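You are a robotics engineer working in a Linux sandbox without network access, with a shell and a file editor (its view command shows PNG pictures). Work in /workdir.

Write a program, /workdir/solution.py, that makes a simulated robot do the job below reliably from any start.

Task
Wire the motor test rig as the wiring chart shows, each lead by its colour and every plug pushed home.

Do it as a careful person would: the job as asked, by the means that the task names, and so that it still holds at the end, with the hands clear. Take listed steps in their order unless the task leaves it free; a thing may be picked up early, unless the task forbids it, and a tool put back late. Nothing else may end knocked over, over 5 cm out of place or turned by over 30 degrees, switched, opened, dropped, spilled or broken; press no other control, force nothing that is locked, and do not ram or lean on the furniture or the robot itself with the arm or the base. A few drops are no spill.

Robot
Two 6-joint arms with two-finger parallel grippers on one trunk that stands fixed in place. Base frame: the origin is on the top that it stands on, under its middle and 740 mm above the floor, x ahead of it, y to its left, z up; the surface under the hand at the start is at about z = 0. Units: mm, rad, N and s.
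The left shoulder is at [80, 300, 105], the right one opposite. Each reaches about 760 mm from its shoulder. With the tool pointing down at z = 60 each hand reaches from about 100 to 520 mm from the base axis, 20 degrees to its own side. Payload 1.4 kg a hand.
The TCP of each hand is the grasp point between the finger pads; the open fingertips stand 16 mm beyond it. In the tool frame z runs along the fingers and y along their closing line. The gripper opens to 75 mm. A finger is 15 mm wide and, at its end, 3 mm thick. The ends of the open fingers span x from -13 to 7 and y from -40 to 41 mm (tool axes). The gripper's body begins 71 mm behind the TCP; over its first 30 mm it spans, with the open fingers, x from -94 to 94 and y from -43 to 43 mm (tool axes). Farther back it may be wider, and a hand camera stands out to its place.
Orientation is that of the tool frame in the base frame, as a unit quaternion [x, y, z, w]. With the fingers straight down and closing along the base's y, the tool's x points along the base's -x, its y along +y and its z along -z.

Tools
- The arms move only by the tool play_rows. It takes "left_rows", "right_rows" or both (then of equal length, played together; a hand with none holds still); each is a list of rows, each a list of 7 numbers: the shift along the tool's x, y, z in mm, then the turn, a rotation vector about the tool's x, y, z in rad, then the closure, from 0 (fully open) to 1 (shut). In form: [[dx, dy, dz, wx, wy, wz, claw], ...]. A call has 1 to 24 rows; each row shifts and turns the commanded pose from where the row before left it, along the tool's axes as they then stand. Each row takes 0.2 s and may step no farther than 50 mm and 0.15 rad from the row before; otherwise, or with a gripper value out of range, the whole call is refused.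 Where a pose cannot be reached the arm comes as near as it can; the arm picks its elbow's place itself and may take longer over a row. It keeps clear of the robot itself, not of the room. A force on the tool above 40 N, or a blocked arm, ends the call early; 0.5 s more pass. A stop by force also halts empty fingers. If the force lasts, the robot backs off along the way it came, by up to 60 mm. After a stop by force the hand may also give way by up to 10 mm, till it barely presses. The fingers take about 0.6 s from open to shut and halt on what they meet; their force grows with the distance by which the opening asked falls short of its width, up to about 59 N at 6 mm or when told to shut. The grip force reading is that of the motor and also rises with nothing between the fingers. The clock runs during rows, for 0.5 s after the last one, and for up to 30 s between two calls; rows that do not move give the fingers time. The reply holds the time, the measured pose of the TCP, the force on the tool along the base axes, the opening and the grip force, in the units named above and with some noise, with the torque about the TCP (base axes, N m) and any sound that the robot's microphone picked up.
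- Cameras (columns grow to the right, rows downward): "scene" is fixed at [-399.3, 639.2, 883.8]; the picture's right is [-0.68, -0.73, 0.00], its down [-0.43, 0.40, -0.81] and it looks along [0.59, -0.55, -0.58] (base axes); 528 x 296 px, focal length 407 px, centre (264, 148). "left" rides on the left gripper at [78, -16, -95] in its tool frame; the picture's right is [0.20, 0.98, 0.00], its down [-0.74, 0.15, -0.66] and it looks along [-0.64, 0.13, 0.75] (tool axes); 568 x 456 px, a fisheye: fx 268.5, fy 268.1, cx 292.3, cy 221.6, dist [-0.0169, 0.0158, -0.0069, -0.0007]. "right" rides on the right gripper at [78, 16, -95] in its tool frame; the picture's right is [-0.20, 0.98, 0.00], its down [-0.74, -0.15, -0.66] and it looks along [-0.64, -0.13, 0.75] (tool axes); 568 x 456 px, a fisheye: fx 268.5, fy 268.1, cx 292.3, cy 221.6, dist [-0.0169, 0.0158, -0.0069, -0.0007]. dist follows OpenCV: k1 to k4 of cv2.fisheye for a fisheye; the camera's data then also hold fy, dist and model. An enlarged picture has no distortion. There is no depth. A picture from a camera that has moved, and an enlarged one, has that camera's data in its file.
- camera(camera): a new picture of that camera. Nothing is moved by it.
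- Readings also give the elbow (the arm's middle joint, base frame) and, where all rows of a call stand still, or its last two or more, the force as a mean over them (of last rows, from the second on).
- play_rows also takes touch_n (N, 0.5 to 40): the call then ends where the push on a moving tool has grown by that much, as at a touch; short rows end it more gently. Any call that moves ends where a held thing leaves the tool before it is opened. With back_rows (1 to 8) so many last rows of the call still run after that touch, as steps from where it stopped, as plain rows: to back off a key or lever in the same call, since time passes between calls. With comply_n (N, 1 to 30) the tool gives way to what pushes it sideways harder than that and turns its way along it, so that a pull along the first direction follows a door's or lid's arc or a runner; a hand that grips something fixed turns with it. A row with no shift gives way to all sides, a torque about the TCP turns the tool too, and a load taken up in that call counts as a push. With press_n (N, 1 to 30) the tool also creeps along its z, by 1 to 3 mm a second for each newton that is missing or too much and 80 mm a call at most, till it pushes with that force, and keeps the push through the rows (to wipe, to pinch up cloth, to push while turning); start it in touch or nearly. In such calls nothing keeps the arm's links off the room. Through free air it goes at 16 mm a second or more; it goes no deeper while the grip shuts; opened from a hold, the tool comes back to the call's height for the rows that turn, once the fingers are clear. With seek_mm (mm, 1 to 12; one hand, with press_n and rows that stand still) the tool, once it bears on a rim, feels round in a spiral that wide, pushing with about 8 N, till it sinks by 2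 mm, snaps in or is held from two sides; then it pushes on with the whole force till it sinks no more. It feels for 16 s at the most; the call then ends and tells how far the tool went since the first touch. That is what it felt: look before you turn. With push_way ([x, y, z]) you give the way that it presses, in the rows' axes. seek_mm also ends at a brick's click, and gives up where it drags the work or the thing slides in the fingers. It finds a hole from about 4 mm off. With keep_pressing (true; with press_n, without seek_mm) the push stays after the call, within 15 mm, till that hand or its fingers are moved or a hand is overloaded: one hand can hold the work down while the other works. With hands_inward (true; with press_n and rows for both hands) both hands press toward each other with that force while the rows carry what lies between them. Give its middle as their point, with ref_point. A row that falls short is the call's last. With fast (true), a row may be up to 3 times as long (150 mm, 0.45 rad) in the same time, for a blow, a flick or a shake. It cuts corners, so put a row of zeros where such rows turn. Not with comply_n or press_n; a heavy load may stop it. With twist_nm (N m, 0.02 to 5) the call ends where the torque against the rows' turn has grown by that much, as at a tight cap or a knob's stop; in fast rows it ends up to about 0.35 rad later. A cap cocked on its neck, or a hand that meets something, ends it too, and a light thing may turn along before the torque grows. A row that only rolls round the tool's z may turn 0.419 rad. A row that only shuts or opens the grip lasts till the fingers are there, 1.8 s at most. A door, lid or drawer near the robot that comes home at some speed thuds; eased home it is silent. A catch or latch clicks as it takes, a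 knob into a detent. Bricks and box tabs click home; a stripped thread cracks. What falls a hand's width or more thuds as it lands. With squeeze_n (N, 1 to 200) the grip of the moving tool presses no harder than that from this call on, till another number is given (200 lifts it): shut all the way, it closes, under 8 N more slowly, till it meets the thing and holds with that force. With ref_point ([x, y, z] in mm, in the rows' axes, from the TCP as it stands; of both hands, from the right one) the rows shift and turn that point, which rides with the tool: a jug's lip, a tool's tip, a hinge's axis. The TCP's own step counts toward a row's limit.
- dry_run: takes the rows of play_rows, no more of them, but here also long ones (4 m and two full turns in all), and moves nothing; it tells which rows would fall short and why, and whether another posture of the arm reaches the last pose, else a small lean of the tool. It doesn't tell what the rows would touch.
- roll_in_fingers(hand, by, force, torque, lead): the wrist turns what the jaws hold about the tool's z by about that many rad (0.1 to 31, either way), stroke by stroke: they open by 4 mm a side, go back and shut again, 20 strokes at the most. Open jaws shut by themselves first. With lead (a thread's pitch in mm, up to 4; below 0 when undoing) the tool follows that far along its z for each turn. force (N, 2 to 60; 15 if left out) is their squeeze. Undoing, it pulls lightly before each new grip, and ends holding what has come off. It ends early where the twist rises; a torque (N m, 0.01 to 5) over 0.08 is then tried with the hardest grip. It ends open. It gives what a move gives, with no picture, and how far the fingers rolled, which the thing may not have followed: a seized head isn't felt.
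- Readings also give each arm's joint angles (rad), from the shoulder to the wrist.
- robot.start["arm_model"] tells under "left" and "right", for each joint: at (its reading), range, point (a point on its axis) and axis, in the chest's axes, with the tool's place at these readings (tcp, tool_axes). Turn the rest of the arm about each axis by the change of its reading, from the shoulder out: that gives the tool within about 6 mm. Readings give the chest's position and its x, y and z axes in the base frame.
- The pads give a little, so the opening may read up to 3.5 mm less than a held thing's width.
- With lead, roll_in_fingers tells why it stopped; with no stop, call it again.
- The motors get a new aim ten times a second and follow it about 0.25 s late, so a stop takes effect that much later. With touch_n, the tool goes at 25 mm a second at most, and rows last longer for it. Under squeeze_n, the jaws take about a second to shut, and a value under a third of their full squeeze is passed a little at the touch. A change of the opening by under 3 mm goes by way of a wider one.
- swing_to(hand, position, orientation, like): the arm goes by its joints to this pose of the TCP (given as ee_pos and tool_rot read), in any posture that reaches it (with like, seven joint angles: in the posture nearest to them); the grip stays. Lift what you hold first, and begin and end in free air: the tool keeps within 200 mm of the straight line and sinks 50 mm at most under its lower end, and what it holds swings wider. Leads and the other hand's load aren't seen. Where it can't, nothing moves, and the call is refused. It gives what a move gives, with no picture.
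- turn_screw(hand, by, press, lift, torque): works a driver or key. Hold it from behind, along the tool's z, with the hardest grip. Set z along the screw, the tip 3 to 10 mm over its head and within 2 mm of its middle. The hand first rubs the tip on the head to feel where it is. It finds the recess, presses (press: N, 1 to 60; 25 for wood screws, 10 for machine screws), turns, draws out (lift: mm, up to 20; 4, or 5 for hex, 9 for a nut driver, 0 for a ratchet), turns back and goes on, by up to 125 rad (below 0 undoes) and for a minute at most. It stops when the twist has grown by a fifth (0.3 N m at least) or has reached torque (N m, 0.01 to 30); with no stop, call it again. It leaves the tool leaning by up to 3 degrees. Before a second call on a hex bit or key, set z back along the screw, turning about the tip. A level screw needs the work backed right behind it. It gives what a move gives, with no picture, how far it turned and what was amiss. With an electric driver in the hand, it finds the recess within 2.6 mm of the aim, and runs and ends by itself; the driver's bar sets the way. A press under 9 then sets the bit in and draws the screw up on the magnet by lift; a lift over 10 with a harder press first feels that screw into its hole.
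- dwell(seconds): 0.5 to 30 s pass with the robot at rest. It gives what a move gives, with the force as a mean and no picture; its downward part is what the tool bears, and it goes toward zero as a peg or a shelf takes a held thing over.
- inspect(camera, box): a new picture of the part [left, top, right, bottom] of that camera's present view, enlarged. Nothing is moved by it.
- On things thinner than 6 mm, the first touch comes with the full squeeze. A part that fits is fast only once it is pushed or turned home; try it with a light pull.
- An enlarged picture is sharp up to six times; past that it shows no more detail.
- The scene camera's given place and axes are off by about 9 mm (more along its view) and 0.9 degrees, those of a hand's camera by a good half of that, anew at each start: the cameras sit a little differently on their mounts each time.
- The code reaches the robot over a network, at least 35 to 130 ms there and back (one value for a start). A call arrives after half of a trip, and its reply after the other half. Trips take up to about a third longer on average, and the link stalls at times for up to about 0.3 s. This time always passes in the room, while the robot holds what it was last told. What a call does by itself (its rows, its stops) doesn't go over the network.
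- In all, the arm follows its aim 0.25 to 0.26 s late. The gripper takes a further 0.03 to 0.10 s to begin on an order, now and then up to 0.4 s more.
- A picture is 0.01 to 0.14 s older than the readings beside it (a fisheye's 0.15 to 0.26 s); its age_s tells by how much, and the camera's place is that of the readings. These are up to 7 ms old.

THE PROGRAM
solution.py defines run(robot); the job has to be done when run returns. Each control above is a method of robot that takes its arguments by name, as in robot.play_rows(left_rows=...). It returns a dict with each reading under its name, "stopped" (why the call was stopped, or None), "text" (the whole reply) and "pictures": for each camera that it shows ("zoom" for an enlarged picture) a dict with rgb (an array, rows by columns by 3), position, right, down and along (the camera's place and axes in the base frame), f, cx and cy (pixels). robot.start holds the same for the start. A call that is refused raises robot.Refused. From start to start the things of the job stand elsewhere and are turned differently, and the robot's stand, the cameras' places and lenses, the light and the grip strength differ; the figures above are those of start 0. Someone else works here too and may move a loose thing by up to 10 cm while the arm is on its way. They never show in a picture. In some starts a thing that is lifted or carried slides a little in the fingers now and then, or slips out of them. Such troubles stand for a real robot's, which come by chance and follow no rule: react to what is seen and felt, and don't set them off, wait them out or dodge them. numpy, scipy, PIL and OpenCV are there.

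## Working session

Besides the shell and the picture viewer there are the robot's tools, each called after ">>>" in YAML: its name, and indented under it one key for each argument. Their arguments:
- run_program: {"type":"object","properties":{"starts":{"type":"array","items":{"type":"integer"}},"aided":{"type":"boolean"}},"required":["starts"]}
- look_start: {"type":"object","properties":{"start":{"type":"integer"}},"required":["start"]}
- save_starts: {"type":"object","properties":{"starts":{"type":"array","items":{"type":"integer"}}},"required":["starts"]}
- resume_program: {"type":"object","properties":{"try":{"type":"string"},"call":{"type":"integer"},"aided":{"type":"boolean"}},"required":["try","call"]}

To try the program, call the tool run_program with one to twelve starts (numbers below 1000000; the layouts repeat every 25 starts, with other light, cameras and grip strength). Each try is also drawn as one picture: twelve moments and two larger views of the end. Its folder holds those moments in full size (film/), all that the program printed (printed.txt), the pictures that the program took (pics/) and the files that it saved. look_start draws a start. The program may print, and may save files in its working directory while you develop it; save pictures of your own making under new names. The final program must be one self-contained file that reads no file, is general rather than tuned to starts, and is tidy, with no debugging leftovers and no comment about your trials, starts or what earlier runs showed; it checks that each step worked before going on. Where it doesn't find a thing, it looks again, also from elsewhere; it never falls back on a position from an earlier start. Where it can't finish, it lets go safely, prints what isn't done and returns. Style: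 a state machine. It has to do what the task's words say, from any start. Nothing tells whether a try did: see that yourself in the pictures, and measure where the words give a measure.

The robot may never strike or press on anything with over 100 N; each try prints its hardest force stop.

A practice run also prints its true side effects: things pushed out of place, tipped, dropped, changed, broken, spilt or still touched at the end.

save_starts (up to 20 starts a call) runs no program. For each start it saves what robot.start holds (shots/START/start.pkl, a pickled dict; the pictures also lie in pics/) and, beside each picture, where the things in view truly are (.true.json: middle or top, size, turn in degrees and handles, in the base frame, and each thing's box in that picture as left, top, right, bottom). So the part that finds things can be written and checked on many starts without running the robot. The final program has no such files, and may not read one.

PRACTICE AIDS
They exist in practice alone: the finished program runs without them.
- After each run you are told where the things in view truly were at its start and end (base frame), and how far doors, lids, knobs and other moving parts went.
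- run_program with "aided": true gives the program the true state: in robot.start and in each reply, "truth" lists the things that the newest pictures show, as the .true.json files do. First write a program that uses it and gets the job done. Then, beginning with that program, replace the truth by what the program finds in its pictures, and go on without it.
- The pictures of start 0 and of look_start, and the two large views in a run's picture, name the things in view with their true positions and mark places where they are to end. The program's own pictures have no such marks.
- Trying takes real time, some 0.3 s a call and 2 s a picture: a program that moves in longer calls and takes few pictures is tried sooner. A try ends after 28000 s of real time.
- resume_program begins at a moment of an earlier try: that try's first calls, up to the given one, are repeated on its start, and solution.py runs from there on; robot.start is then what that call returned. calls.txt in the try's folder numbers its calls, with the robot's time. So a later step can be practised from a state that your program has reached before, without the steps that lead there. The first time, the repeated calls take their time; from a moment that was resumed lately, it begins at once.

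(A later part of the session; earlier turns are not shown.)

View /workdir/tmp/a.png

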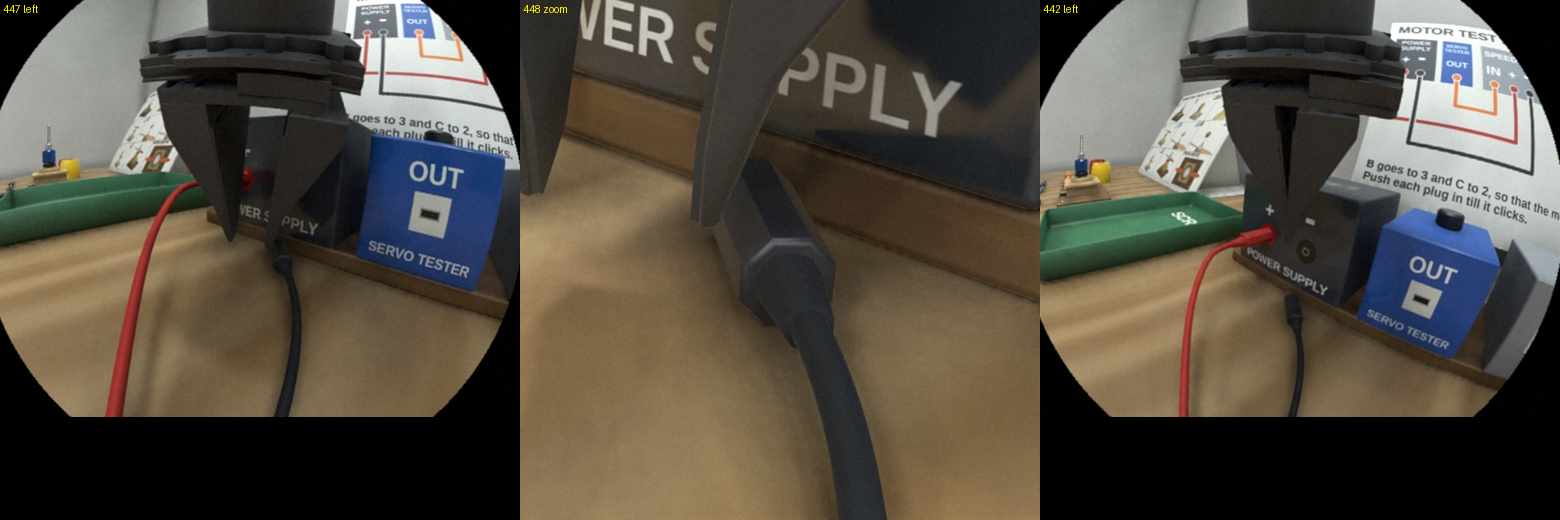

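```bash
cd /workdir; ls; wc -l src/*; cat src/e_arm.py src/f_plan.py
```

```text
__pycache__
build.sh
dev
old
pics
runs
shots
solution.py
src
start0
tmp
   216 src/a_geom.py
   184 src/b_rig.py
   317 src/c_plug.py
   102 src/d_model.py
   223 src/e_arm.py
   296 src/f_plan.py
   586 src/g_job.py
  1924 total


# ---------------------------------------------------------------- one arm

FULL_OPENING = 75.0
SLOW = 12  # mm a row: a stop by force then comes well under 100 N
KNUCKLE = [(-22, 0, -9), (-22, 6, -9), (7, 0, -9), (7, 8, -9)]
FINGER = [np.array(KNUCKLE + ends, float) for ends in (  # convex parts of the finger on +y, shut, in the tool frame
    [(7, 0, 16), (7, 3.4, 16), (-1, 0, 14.5), (-1, 3, 14.5), (-9, 0, 7)],
    [(8, 25.5, -54), (8, 25.5, -75), (8, 0, -75), (-65, 0, -75), (-50, 25, -75)])]
FINGERTIP = np.array([6, 1.7, 16])
PALM = np.array([(x, y, z) for x in (0, -90) for y in (-62, 62) for z in (-70, -135)], float)
CAMERA_HOUSING = np.array([(x, y, z) for x in (40, 94) for y in (-40, 40) for z in (-75, -125)], float)
STIFFNESS = np.array([300, 330, 330, 11, 11, 11]) * 1000.0  # of the joints, N mm per rad
FLEX = 0.33  # mm per newton by which the readings run ahead of a hand that pushes
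SHOULDER_ROOM = 62.0  # the hand has to keep this far from the shoulder's upright axis
SOUNDS = ("snap", "pop")  # of a plug that goes home, and of one that comes out


def hand_parts(opening):
    return [(part + opening / 2 * Y) * (1, side, 1) for part in FINGER for side in (-1, 1)] + [PALM]


def extent(nudge):
    """The size of a nudge in mm, its turn counted at the length of the hand."""
    return max(np.linalg.norm(nudge[:3]), 170 * np.linalg.norm(nudge[3:]))


def limited(nudge, most):
    return nudge / max(1, extent(nudge) / most)


class Arm:
    """Moves one hand in the rig frame and takes its pictures."""

    def __init__(self, robot, hand):
        self.robot, self.hand, self.reply = robot, hand, robot.start
        self.side = 1 if hand == "left" else -1
        chain = Chain(robot.start["arm_model"][hand], np.array(robot.start["chest position"], float))
        self.model = HandModel(chain, self.read.inv() * View(robot.start["pictures"][hand]).as_read)
        self.command = self.read  # where the rows have sent the hand
        self.slack = np.zeros(6)  # how far the command is kept beyond its aim, against friction, sag and load
        self.unsure = False  # whether a stop has moved the command since the hand last stood free
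        self.closure = 0.0
        self.table = None  # the bare table's tint in this hand's pictures
        self.heard = set()

    def reading(self, name):
        return self.reply[f"{self.hand}_{name}"]

    @property
    def read(self):
        return Pose(self.reading("ee_pos"), Rotation.from_quat(self.reading("tool_rot")).as_matrix())

    @property
    def q(self):
        return np.array(self.reading("joint angles"), float)[self.model.chain.joints]

    @property
    def width(self):
        return self.reading("gripper_width")

    @property
    def tool(self):
        return self.model.tool(self.read, self.q)

    @property
    def lag(self):
        """How far the hand trails its command: about 3 mm for each newton that holds it back."""
        return self.command.minus(self.read)

    def effort(self, goal, margin=0.04):
        """How hard a tool pose is for the arm: 0 with the wrist at ease, and infinite if it cannot get there."""
        reading, q, short = self.model.reading_for(goal, margin=margin)
        from_shoulder = reading(filled(CAMERA_HOUSING)) - self.model.chain.points[0]
        if short > 1 or np.linalg.norm(from_shoulder[:, :2], axis=1).min() < SHOULDER_ROOM:
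            return np.inf
        return 5 * max(0, abs(q[-1]) - 1.4)

    def reaches(self, *goals, margin=0.04):
        return all(self.effort(goal, margin) < np.inf for goal in goals)

    def steer(self, *aims, step=35, rest=1):
        """Sends the hand through these poses of the base frame.  Tells whether it got there without a stop."""
        rows = []
        for aim in aims:
            way = aim.nudged(self.slack).minus(self.command)
            count = max(1, int(np.ceil(max(np.linalg.norm(way[:3]) / step, np.linalg.norm(way[3:]) / 0.13))))
            for _ in range(count):
                rows.append(np.r_[way[:3] @ self.command.R, way[3:] @ self.command.R] / count)
                self.command = self.command.nudged(way / count)
        rows = [[float(v) for v in (*row, self.closure)] for row in rows + [np.zeros(6)] * rest]
        for first in range(0, len(rows), 24):
            self.reply = self.robot.play_rows(**{f"{self.hand}_rows": rows[first:first + 24]})
            self.heard |= {sound for line in self.reply["text"].splitlines() for sound in SOUNDS
                           if line.startswith("heard") and sound in line}
            if self.reply["stopped"] or "out of reach" in self.reply["text"]:  # either moves the command to the hand
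                self.stand_free()
                self.unsure = True
                return False
        return True

    def stand_free(self):
        """Takes the command to be where the hand is."""
        self.command, self.slack, self.unsure = self.read, np.zeros(6), False

    def fly(self, aim):
        """Goes through free air to a pose of the base frame.  Tells whether it got near."""
        for _ in range(3):
            self.slack = np.zeros(6)
            self.steer(aim)
            if not self.reply["stopped"]:
                self.stand_free()
            if extent(aim.minus(self.read)) < 15:
                return True
        return False

    def hover(self, pose):
        """Goes to a place to look from.  If need be the hand leans forward, turns, or stays a little short of it."""
        ways = itertools.product(range(0, 31, 6), (0, 25, -25, 50, -50))
        for lean, spin in sorted(ways, key=lambda way: way[0] + abs(way[1])):
            goal = Pose(pose.p, turn(np.radians(spin) * Z) @ pose.R @ turn(-np.radians(lean) * Y))
            if self.reaches(goal, margin=0.1):
                return self.fly(self.model.reading_for(goal, margin=0.1)[0])
        aim, q, _ = self.model.reading_for(pose * Pose(R=turn(-0.35 * Y)), margin=0.1)
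        nearest = self.model.chain.forward(q)[0]
        return extent(aim.minus(nearest)) < 80 and nearest.p[2] > aim.p[2] - 25 and self.fly(nearest)

    def move(self, *goals, **pace):
        """Goes through these tool poses in straight lines.  If the arm has to dodge, it makes for the last anew."""
        self.slack = limited(self.slack, 6)
        aims = [self.model.reading_for(goal, self.q)[0] for goal in goals]
        return self.steer(*aims, **pace) or not self.reply["stopped"] and self.steer(aims[-1], **pace)

    def correct(self, *goals, step=SLOW, most=14):
        """Goes to tool poses nearby, making up for the hand's lag by at most so many mm."""
        self.slack = limited(self.lag, most)
        return self.steer(*(self.model.reading_for(goal, self.q)[0] for goal in goals), step=step)

    def bear(self, goal, force, point, step=4):
        """Aims so that the soft joints, with the tool at goal, exert this force at this point."""
        reading, q, _ = self.model.reading_for(goal, self.q)
        into_base = reading.R @ goal.R.T
        pose, J = self.model.chain.forward(q)
        torques = J.T @ np.r_[into_base @ force, into_base @ np.cross(point - goal.p, force)]
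        return self.steer(self.model.chain.forward(q + torques / STIFFNESS)[0] * pose.inv() * reading, step=step)

    def open_to(self, opening):
        """Sets the opening for the moves that follow."""
        self.closure = float(np.clip(1 - opening / FULL_OPENING, 0, 1))

    def grip(self, opening):
        self.open_to(opening)
        return self.steer(rest=3)

    def let_loose(self, opening):
        """Takes any load off the arm, so that the hand will not spring away, and opens."""
        if extent(self.lag) > 9:
            self.slack = np.zeros(6)
            self.steer(self.read, step=SLOW)
        self.grip(opening)

    def find_fingertips(self, views):
        """Learns the camera's seat from the open fingertips, seen against different places of the table."""
        view = views[0]
        grey = np.max([v.image.mean(2) / np.median(v.image.mean(2)[v.clear > 0]) for v in views], 0)
        down, found = hand_pose([0, 0, 0], 0, 30).R.T @ -Z, []
        tips = [(FINGERTIP + self.width / 2 * Y) * (1, side, 1) for side in (-1, 1)]
        for tip in tips:
            guess, lower = view.pixel(self.model.seat().inv()([tip, tip + down]))
            along, per_mm = unit(lower - guess), np.linalg.norm(lower - guess)
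            a, b = np.mgrid[-30:16:0.1, -22:22:0.1] * per_mm
            pixels = guess + a[..., None] * along + b[..., None] * (-along[1], along[0])
            patch = sample(grey.astype(np.float32), pixels)
            dark, light = np.percentile(patch[:200], 10), np.percentile(patch[200:], 60)
            labels = cv2.connectedComponents((patch < 0.55 * dark + 0.45 * light).astype(np.uint8))[1]
            if light < 1.5 * dark or not labels[:40].any():
                return False
            finger = labels == np.bincount(labels[:40].ravel())[1:].argmax() + 1
            last = np.flatnonzero(finger.any(1)).max()
            columns = np.flatnonzero(finger[max(0, last - 12)])
            if last > len(finger) - 5 or not 15 < np.ptp(columns) < 70:
                return False
            found.append(pixels[last, int(round(columns.mean()))])

        def misses(d):
            return (view.pixel(self.model.seat(d).inv()(tips)) - found).ravel()

        miss, J = jacobian(misses, self.model.STEPS)
        if miss @ np.linalg.solve(J @ self.model.spread @ J.T + np.eye(4), miss) > 25:
            return False
        self.model.learn(misses, np.eye(4) / 0.5 ** 2)
        return True

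    def enlarge(self, wide, point, size):
        """An enlarged picture of so many mm around a point in the camera's axes."""
        half = min(size / 2 * wide.focal[0] / np.linalg.norm(point), 200)
        rows, columns = wide.clear.shape
        u, v = np.clip(wide.pixel(point), half + 1, (columns - half - 1, rows - half - 1))
        box = [int(round(value)) for value in (u - half, v - half, u + half, v + half)]
        return View(self.robot.inspect(camera=self.hand, box=box)["pictures"]["zoom"])

    def look(self, point=None, size=70, plugs=(), afresh=False):
        """A wide picture and, with a point of the rig frame, an enlarged one.  They tell the hand where it is.

        plugs are the convex parts (rig frame) of what stands before the jacks.
        """
        into_camera, seat = (self.tool * self.model.seat()).inv(), self.model.seat().inv()
        hand = [seat(part) for part in hand_parts(self.width)]
        views = [View(self.robot.camera(camera=self.hand)["pictures"][self.hand]).without(hand, 2.0)]
        if point is not None:
            views.append(self.enlarge(views[0], into_camera(point), size).without(hand, 0.5))
        covers = [into_camera(part) for part in plugs]
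        fitting = self.model.follow([view.without(covers, 1.5) for view in views], self.q, afresh)
        tool = self.model.tool(views[0].as_read * self.model.nominal_seat.inv(), self.q)
        for view in views:
            view.camera, view.fitting = tool * self.model.seat(), fitting
        tint = table_tint(views[0])
        self.table = self.table if tint is None else tint
        if self.table is not None:
            for view in views:
                find_colours(view, self.table)
        return views


# ---------------------------------------------------------------- planning

WIRING = {  # the chart: each lead's left and right jack
    "red": ("supply +", "controller +"), "black": ("supply -", "controller -"),
    "orange": ("tester OUT", "controller IN"), "yellow": ("controller A", "motor 1"),
    "blue": ("controller B", "motor 3"), "green": ("controller C", "motor 2"),
}
LEAD_OF = {jack: colour for colour, jacks in WIRING.items() for jack in jacks}
OTHER_JACK = {jack: other for jacks in WIRING.values() for jack, other in (jacks, jacks[::-1])}
CABLE_LENGTH = dict.fromkeys(WIRING, 430.0) | {"orange": 310.0}
OPENING = 19.0
STUB = 60.0  # how far a seated plug and the stiff start of its cable stand out
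STUCK, DETOUR = 12.0, 5.5  # the costs of a plug that lies under a seated one, and of laying one aside
RIG_BLOCKS = [((0, -last, 0), (120, -first, top)) for first, last, top, _ in BOXES] + [
    ((0, -BOARD_ENDS[1], 0), (130, -BOARD_ENDS[0], 13)),  # board
    ((15, -480, 0), (120, -90, 102)),  # knob and cooling fins
    ((8, -645, 0), (110, -575, 135)),  # motor
    ((110, -700, 0), (200, 50, 400)),  # chart
    ((-200, TRAY_EDGE + 4, 0), (0, 300, 30))]  # tray
HAND_POINTS = np.vstack([filled(part) for part in hand_parts(OPENING) + hand_parts(0)[:4] + [CAMERA_HOUSING]])
STANCES = [(abs(pitch - 33) / 10 + abs(wrap(np.radians(2 * yaw))) * 3 + 4 * (abs(yaw) > 90), pitch, yaw)
           for pitch in (33, 39, 22, 6) for yaw in (0, -15, 15, -30, 30, 180)]

Grasp = collections.namedtuple("Grasp", "cost tool on_body to_plug_in")


class Plug:
    """A loose plug: its pose, the scene that showed it, and its cable as far as that could be followed."""

    def __init__(self, colour, pose, scene):
        self.colour, self.shape, self.pose, self.scene = colour, shape_of(colour), pose, scene
        self.line = scene.trace(colour, pose, CABLE_LENGTH[colour] / 2)

    @property
    def middle(self):
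        return self.pose(-20 * X)

    @property
    def off_middle(self):
        """How far to the side of its scene it lies."""
        return abs(self.middle[1] - self.scene.middle)

    def same_as(self, other):
        return np.linalg.norm(self.middle - other.middle) <= (11 if self.scene is other.scene else 20)


def seated_pose(jack, roll=0.0):
    return Pose(jack_point(jack), turn(np.radians(roll) * X))


def staged_pose(arm, held, jack, roll):
    """Where a plug is held, with the hand as upright as the arm allows, to be looked at against the bare table."""
    for pitch, back in ((8, 90), (14, 102), (20, 115), (30, 60)):
        tilt = np.arctan2(held.R[2, 0], -held.R[2, 2]) - np.radians(pitch)
        pose = Pose(jack_point(jack) + (-back, 0, 14), turn(tilt * Y) @ turn(np.radians(roll) * X))
        if arm.reaches(pose.shifted(14 * Z) * held.inv(), margin=0.1):
            break
    return pose


def grip_at(handle, pitch, yaw):
    """The tool's pose with the fingertips just under this place of a lead."""
    hand = hand_pose([0, 0, 0], np.degrees(handle.heading) + yaw, pitch)
    return hand.shifted((*handle.p[:2], max(0.8, handle.p[2] - 4.7)) - hand.R @ (FINGERTIP * (1, 0, 1)))


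def between_fingers(held):
    """Where a plug (tool frame) comes to lie as the fingers shut on it."""
    along, across = unit(held.R[:, 0] * (1, 0, 1)), np.sign(held.R[1, 1]) * Y
    return Pose(held.p * (1, 0, 1), np.transpose([along, across, np.cross(along, across)]))


def slips(held):
    """The ways that a plug may have slid and turned in the fingers, as nudges, and how unlikely each is."""
    grip = held.inv()(FINGERTIP * (1, 0, 1) - 4 * Z)
    along, up, angle = np.mgrid[-3:7:3, -7:7.1:0.25, -0.56:0.57:0.0175].reshape(3, -1)
    turns = np.outer(angle, Y)
    shifts = grip - Rotation.from_rotvec(turns).apply(grip) + np.outer(along, X) + np.outer(up, Z)
    return np.c_[shifts, turns], 0.2 * np.tanh(np.linalg.norm([along / 2, up, angle / 0.06], axis=0) / 9)


def clearance(tool, seated):
    """The least distance from the hand to the rig and to the plugs in these jacks."""
    blocks = RIG_BLOCKS + [(jack_point(jack) - (STUB, 5, 6), jack_point(jack) + (0, 5, 6)) for jack in seated]
    low, high = np.array(blocks).transpose(1, 0, 2)
    points = tool(HAND_POINTS)[:, None]
    return np.linalg.norm(np.maximum(0, np.maximum(low - points, points - high)), axis=2).min()


def surroundings(plug, scene, seated):
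    """Points of all the leads but this plug and the start of its cable."""
    own = np.vstack([plug.pose(np.outer(np.arange(-36, 15, 3), X)), plug.line[:12]])
    own = cKDTree(own * (1, 1, 0.6))
    clouds = [cloud[own.query(cloud * (1, 1, 0.6))[0] > 12] if colour in (plug.colour, "black") else cloud
              for colour, cloud in scene.clouds.items()]
    stubs = [jack_point(jack) - np.outer(np.arange(STUB), X) for jack in seated]
    return np.vstack(clouds + stubs)


def hindrance(tool, half, scene, others):
    """How much other leads are in the way of the fingers as they shut on something of this half width."""
    tip, across = tool(FINGERTIP * (1, 0, 1)), tool.R[:, 1]
    a, b, up = np.meshgrid(np.arange(-4, 9, 2.0), np.arange(half + 2.5, OPENING / 2 + 3, 1.0), (1.5, 6))
    offsets = a[..., None] * np.cross(across, Z) + up[..., None] * Z
    low = sum(scene.taken(tip + offsets + side * b[..., None] * across).max(-1).mean() for side in (-1, 1))
    x, y, z = tool.inv()(others).T
    back = np.interp(-z, (-16, -7, 9, 75), (-3, -11, -24, -67))
    within = (x < 10) & (x > back) & (np.abs(y) < OPENING / 2 + 2) & (z > -45)
    on_top = within & (z < 16) & (others[:, 2] > tip[2] + 8) & (others[:, 2] < tip[2] + 18) & (np.abs(y) < half)
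    between = (within & (others[:, 2] >= tip[2] + 18)).sum()
    pinched = min(10, 0.3 * within.sum()) if half < 3 else 0  # fingers that shut on a cable hold all others too
    return 40 * low + min(6, 0.5 * on_top.sum()) + min(2.5, 0.05 * between) + pinched


def way_past(tool, others, seated):
    """The sidestep with which the shut fingertips come down past the cables that hang over a grip."""
    tip = tool(FINGERTIP * (1, 0, 1) - 3 * X)
    over = others[others[:, 2] > tip[2] + 15]
    steps = [a * np.cross(tool.R[:, 1], Z) + b * tool.R[:, 1] for a in (0, -9, 9) for b in (0, -7, 7, -13, 13)]
    steps = [step for step in steps if not step.any() or clearance(tool.shifted(step + 14 * Z), seated) > 0]
    costs = [0.02 * np.linalg.norm(step) + np.exp(-((over - tip - step)[:, :2] ** 2).sum(1) / 30).sum() for step in steps]
    return steps[np.argmin(costs)]


def way_out(plug, tool, others):
    """How far to draw a gripped plug back, along the table, before nothing lies over its front."""
    x, y, z = plug.pose.inv()(others).T
    over = x[(np.abs(y) < 8) & (z > 6) & (x > (plug.pose.inv() * tool)(FINGERTIP)[0]) & (x < plug.shape.pin + 2)]
    return plug.shape.pin + 6 - np.sort(over)[2] if len(over) > 5 else 0


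def way_in(arm, held, jack, seated, room=3.0):
    """How far to roll a plug held like this so that the arm can push it home, or None if it cannot."""
    for roll in (0,) if LEAD_OF[jack] == "orange" else (0, 12, 22, 32):
        home = seated_pose(jack, -arm.side * roll) * held.inv()
        if clearance(home, set(seated) - {jack}) > room and arm.reaches(home, home.shifted(-30 * X), margin=0.07):
            return -arm.side * roll
    return None


def way_to_grasp(arm, plug, jack, seated, scene):
    """This arm's best grasp on a plug or, failing that, on its cable.  jack is where it is to go at once, if anywhere."""
    shape, others, best = plug.shape, surroundings(plug, scene, seated), None
    handles = [(0.25 * (back - 6), plug.pose * Pose((back - shape.body) * X), shape.half) for back in (6, 9, 13, 17, 21)]
    handles += [(7 + 0.2 * k, pointing(plug.line[k] - 4 * Z, plug.line[k - 1] - plug.line[k + 1]), 2.2)
                for k in range(1, min(14, len(plug.line) - 1), 2)]

    @functools.cache
    def effort(pitch, yaw, on_body):
        tool = grip_at(handles[0 if on_body else -1][1], pitch, yaw)
        return arm.effort(tool) if arm.reaches(tool.shifted(50 * Z)) else np.inf

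    for cost, handle, half, pitch, yaw in sorted(((a + b, handle, half, pitch, yaw) for a, handle, half in handles
                                                  for b, pitch, yaw in STANCES), key=lambda option: option[0]):
        if best and cost >= best.cost:
            break
        tool, on_body = grip_at(handle, pitch, yaw), half == shape.half
        cost += hindrance(tool, half, scene, others)
        if best and cost >= best.cost or effort(pitch, yaw, on_body) == np.inf \
                or min(clearance(tool.shifted(up * Z), seated) for up in (0, 15, 30, 45)) < 2:
            continue
        cost += effort(pitch, yaw, on_body) + 8 * (clearance(tool.shifted(13 * X), ()) < 2)
        held = between_fingers(tool.inv() * plug.pose)
        roll = way_in(arm, held, jack, seated, 6) if jack and on_body and abs(yaw) < 90 else None
        cost += 5 * bool(jack) if roll is None else abs(roll) / 20
        if not best or cost < best.cost:
            best = Grasp(cost, tool, on_body, roll is not None)
    return best


def crossing_signs(starts, ways, line):
    """For straight ways and each piece of a line, seen from above: the sign of their crossing with the way on top, or 0."""
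    def cross(p, q):
        return p[..., 0] * q[..., 1] - p[..., 1] * q[..., 0]

    offsets, ways, pieces = line[:-1] - starts[..., None, :], ways[..., None, :], np.diff(line, axis=0)
    area = cross(ways, pieces) + 1e-9
    s, t = cross(offsets, pieces) / area, cross(offsets, ways) / area
    return np.sign(area) * ((s >= 0) & (s < 1) & (t >= 0) & (t < 1))


def weave(views, lines):
    """The sum of the signs of two leads' crossings, and their number, under the key (upper lead, lower lead)."""
    (first, a), (second, b) = lines.items()
    signs = crossing_signs(a[:-1], np.diff(a, axis=0), b)
    found = {pair: np.zeros(2) for pair in itertools.permutations(lines)}

    def covered(line, k, colour):
        points = np.linspace(line[max(0, k - 1)], line[min(len(line) - 1, k + 2)], 25)
        return sum(view.masks[colour][view.index(points)].sum() for view in views)

    for i, j in np.argwhere(signs):
        if covered(a, i, second) > covered(b, j, first):
            found[second, first] += -signs[i, j], 1
        else:
            found[first, second] += signs[i, j], 1
    return found


def exposure(jacks, grips, doubt=0):
    """From 0 to 1, how far plugs to be gripped at these points are out of the fingers' reach with these jacks taken."""
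    aside = np.abs(grips[..., 1:2] + [JACKS[jack][0] for jack in jacks]).min(-1, initial=np.inf)
    near = np.interp(grips[..., 0] + doubt, (-160, -100, -70), (0, 0.2, 1))
    return near * np.interp(aside, (20 - doubt / 2, 32 + doubt), (1, 0))


def dragged(first, goal, second, length):
    """Roughly where the second plug of a lead comes to lie when the first is taken to goal."""
    way, side = goal - first, np.sign(second - first)[..., 1]
    toward = way[..., 1] * side
    share = np.interp(toward, (-60, 60), (0, 1)) * np.interp(np.abs(second - first)[..., 1], (80, 200), (1, 0.2))
    ahead = share * np.maximum(0, way[..., 0] - 20) - np.interp(toward, (-230, -80), (25, 0))
    drawn = np.maximum(0, np.abs(second - goal)[..., 1] - 0.62 * length)
    return second + ahead[..., None] * X + (side * (share * np.clip(toward / 3, 0, 20) - drawn))[..., None] * Y


class Plan:
    """Weighs the orders in which the leads could be wired, one whole lead after the other.

    grips tells for each open jack where its plug would be gripped.  Those of one lead may be arrays, to weigh many
    layouts at once.  crossed tells how the leads cross, as weave does.
    """

    def __init__(self, grips, seated, crossed):
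        self.grips, self.seated, self.crossed = grips, seated, crossed
        self.leads = frozenset(LEAD_OF[jack] for jack in grips)
        self.rest, self.snag = functools.cache(self.rest), functools.cache(self.snag)

    def end(self, jack):
        """Where the plug for a jack is.  One that was not seen is taken to lie by its fellow."""
        return jack_point(jack) if jack in self.seated else self.grips.get(jack, self.grips.get(OTHER_JACK[jack]))

    def snag(self, first, second):
        """What speaks against wiring one lead while another is still loose.

        The first one's plugs pass over everything, so it comes to lie on the second wherever that leaves its loop
        and was not on top already.  The two end up linked if each then has to lie on top of the other.
        """
        left, right = (jack_point(jack)[1] for jack in WIRING[first])
        ends, jacks = [self.end(jack) for jack in WIRING[second]], [jack_point(jack) for jack in WIRING[second]]

        def before(point):
            return 1.0 * ((right < point[..., 1]) & (point[..., 1] < left))

        now, later = (before(a) * (a[..., 0] > -185) - before(b) * (b[..., 0] > -185) for a, b in (ends, jacks))
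        over, count = self.crossed.get((second, first), (0, 0))
        under = now - over
        twists = (np.abs(under) + np.abs(later - under)) * (under != 0) * (under != later)
        apart = max(right - jacks[0][1], jacks[1][1] - left) > 0  # then the cables are too short to stay linked
        pried = shape_of(first) is BLADE and jacks[0][1] > left and jacks[1][1] < right  # a blade gives way to a light tug
        draped = sum(before(end) * np.interp(end[..., 0], (-220, -175, -130), (0, 2, 0)) for end in ends)
        return (8 * twists if apart or pried else np.maximum(0, 4 * twists - 7)) + 5 * pried + draped + 0.5 * count

    def carry(self, jack, goal):
        """What speaks against taking a jack's plug to goal, and where that leaves the lead's other plug."""
        first, second, length = self.grips[jack], self.end(OTHER_JACK[jack]), CABLE_LENGTH[LEAD_OF[jack]]
        cost = np.linalg.norm(goal - first, axis=-1) / 300
        if OTHER_JACK[jack] not in self.grips:
            return cost + (OTHER_JACK[jack] not in self.seated) * 5, None
        apart = (goal - second)[..., 1] * np.sign(first - second)[..., 1]
        taut = np.maximum(0, np.linalg.norm(goal - second, axis=-1) - 0.72 * length)
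        return cost + taut / 15 + np.clip((70 - apart) / 14, 0, 8), dragged(first, goal, second, length)

    def taken(self, leads):
        return self.seated | {jack for jack in self.grips if LEAD_OF[jack] not in leads}

    def after(self, jack, leads):
        """The cost of wiring these leads, from the moment that this jack's plug is in the hand."""
        cost, second = self.carry(jack, jack_point(jack) - 20 * X)
        if second is not None:
            cost = cost + 0.7 * STUCK * exposure(self.taken(leads) | {jack}, second, 10)
        later = leads - {LEAD_OF[jack]}
        return cost + sum(self.snag(LEAD_OF[jack], colour) for colour in later) + self.rest(later)

    def rest(self, leads):
        """The least cost of wiring these leads, once the others are done."""
        costs = [STUCK * exposure(self.taken(leads), grip) + self.after(jack, leads)
                 for jack, grip in self.grips.items() if LEAD_OF[jack] in leads]
        return functools.reduce(np.minimum, costs) if costs else 0

    def laid_at(self, jack, goals, lines):
        """The cost of laying a jack's plug at each of these points and wiring everything from there."""
        colour, grip, (cost, second) = LEAD_OF[jack], self.grips[jack], self.carry(jack, goals)
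        grips = self.grips | {jack: goals} | ({} if second is None else {OTHER_JACK[jack]: second})
        crossed, outward = dict(self.crossed), 1 if jack == WIRING[colour][1] else -1
        for other in self.leads & set(lines) - {colour}:
            signs = outward * crossing_signs(grip, goals - grip, lines[other])
            over, count = crossed.get((colour, other), (0, 0))
            crossed[colour, other] = over + signs.sum(1), count
            cost = cost + 1.5 * np.abs(signs).sum(1)
        if OTHER_JACK[jack] in self.seated:
            span = np.linalg.norm(goals - jack_point(OTHER_JACK[jack]), axis=1)
            cost = cost + np.maximum(0, span - 0.68 * CABLE_LENGTH[colour]) / 5
        return cost + Plan(grips, self.seated, crossed).rest(self.leads)
```

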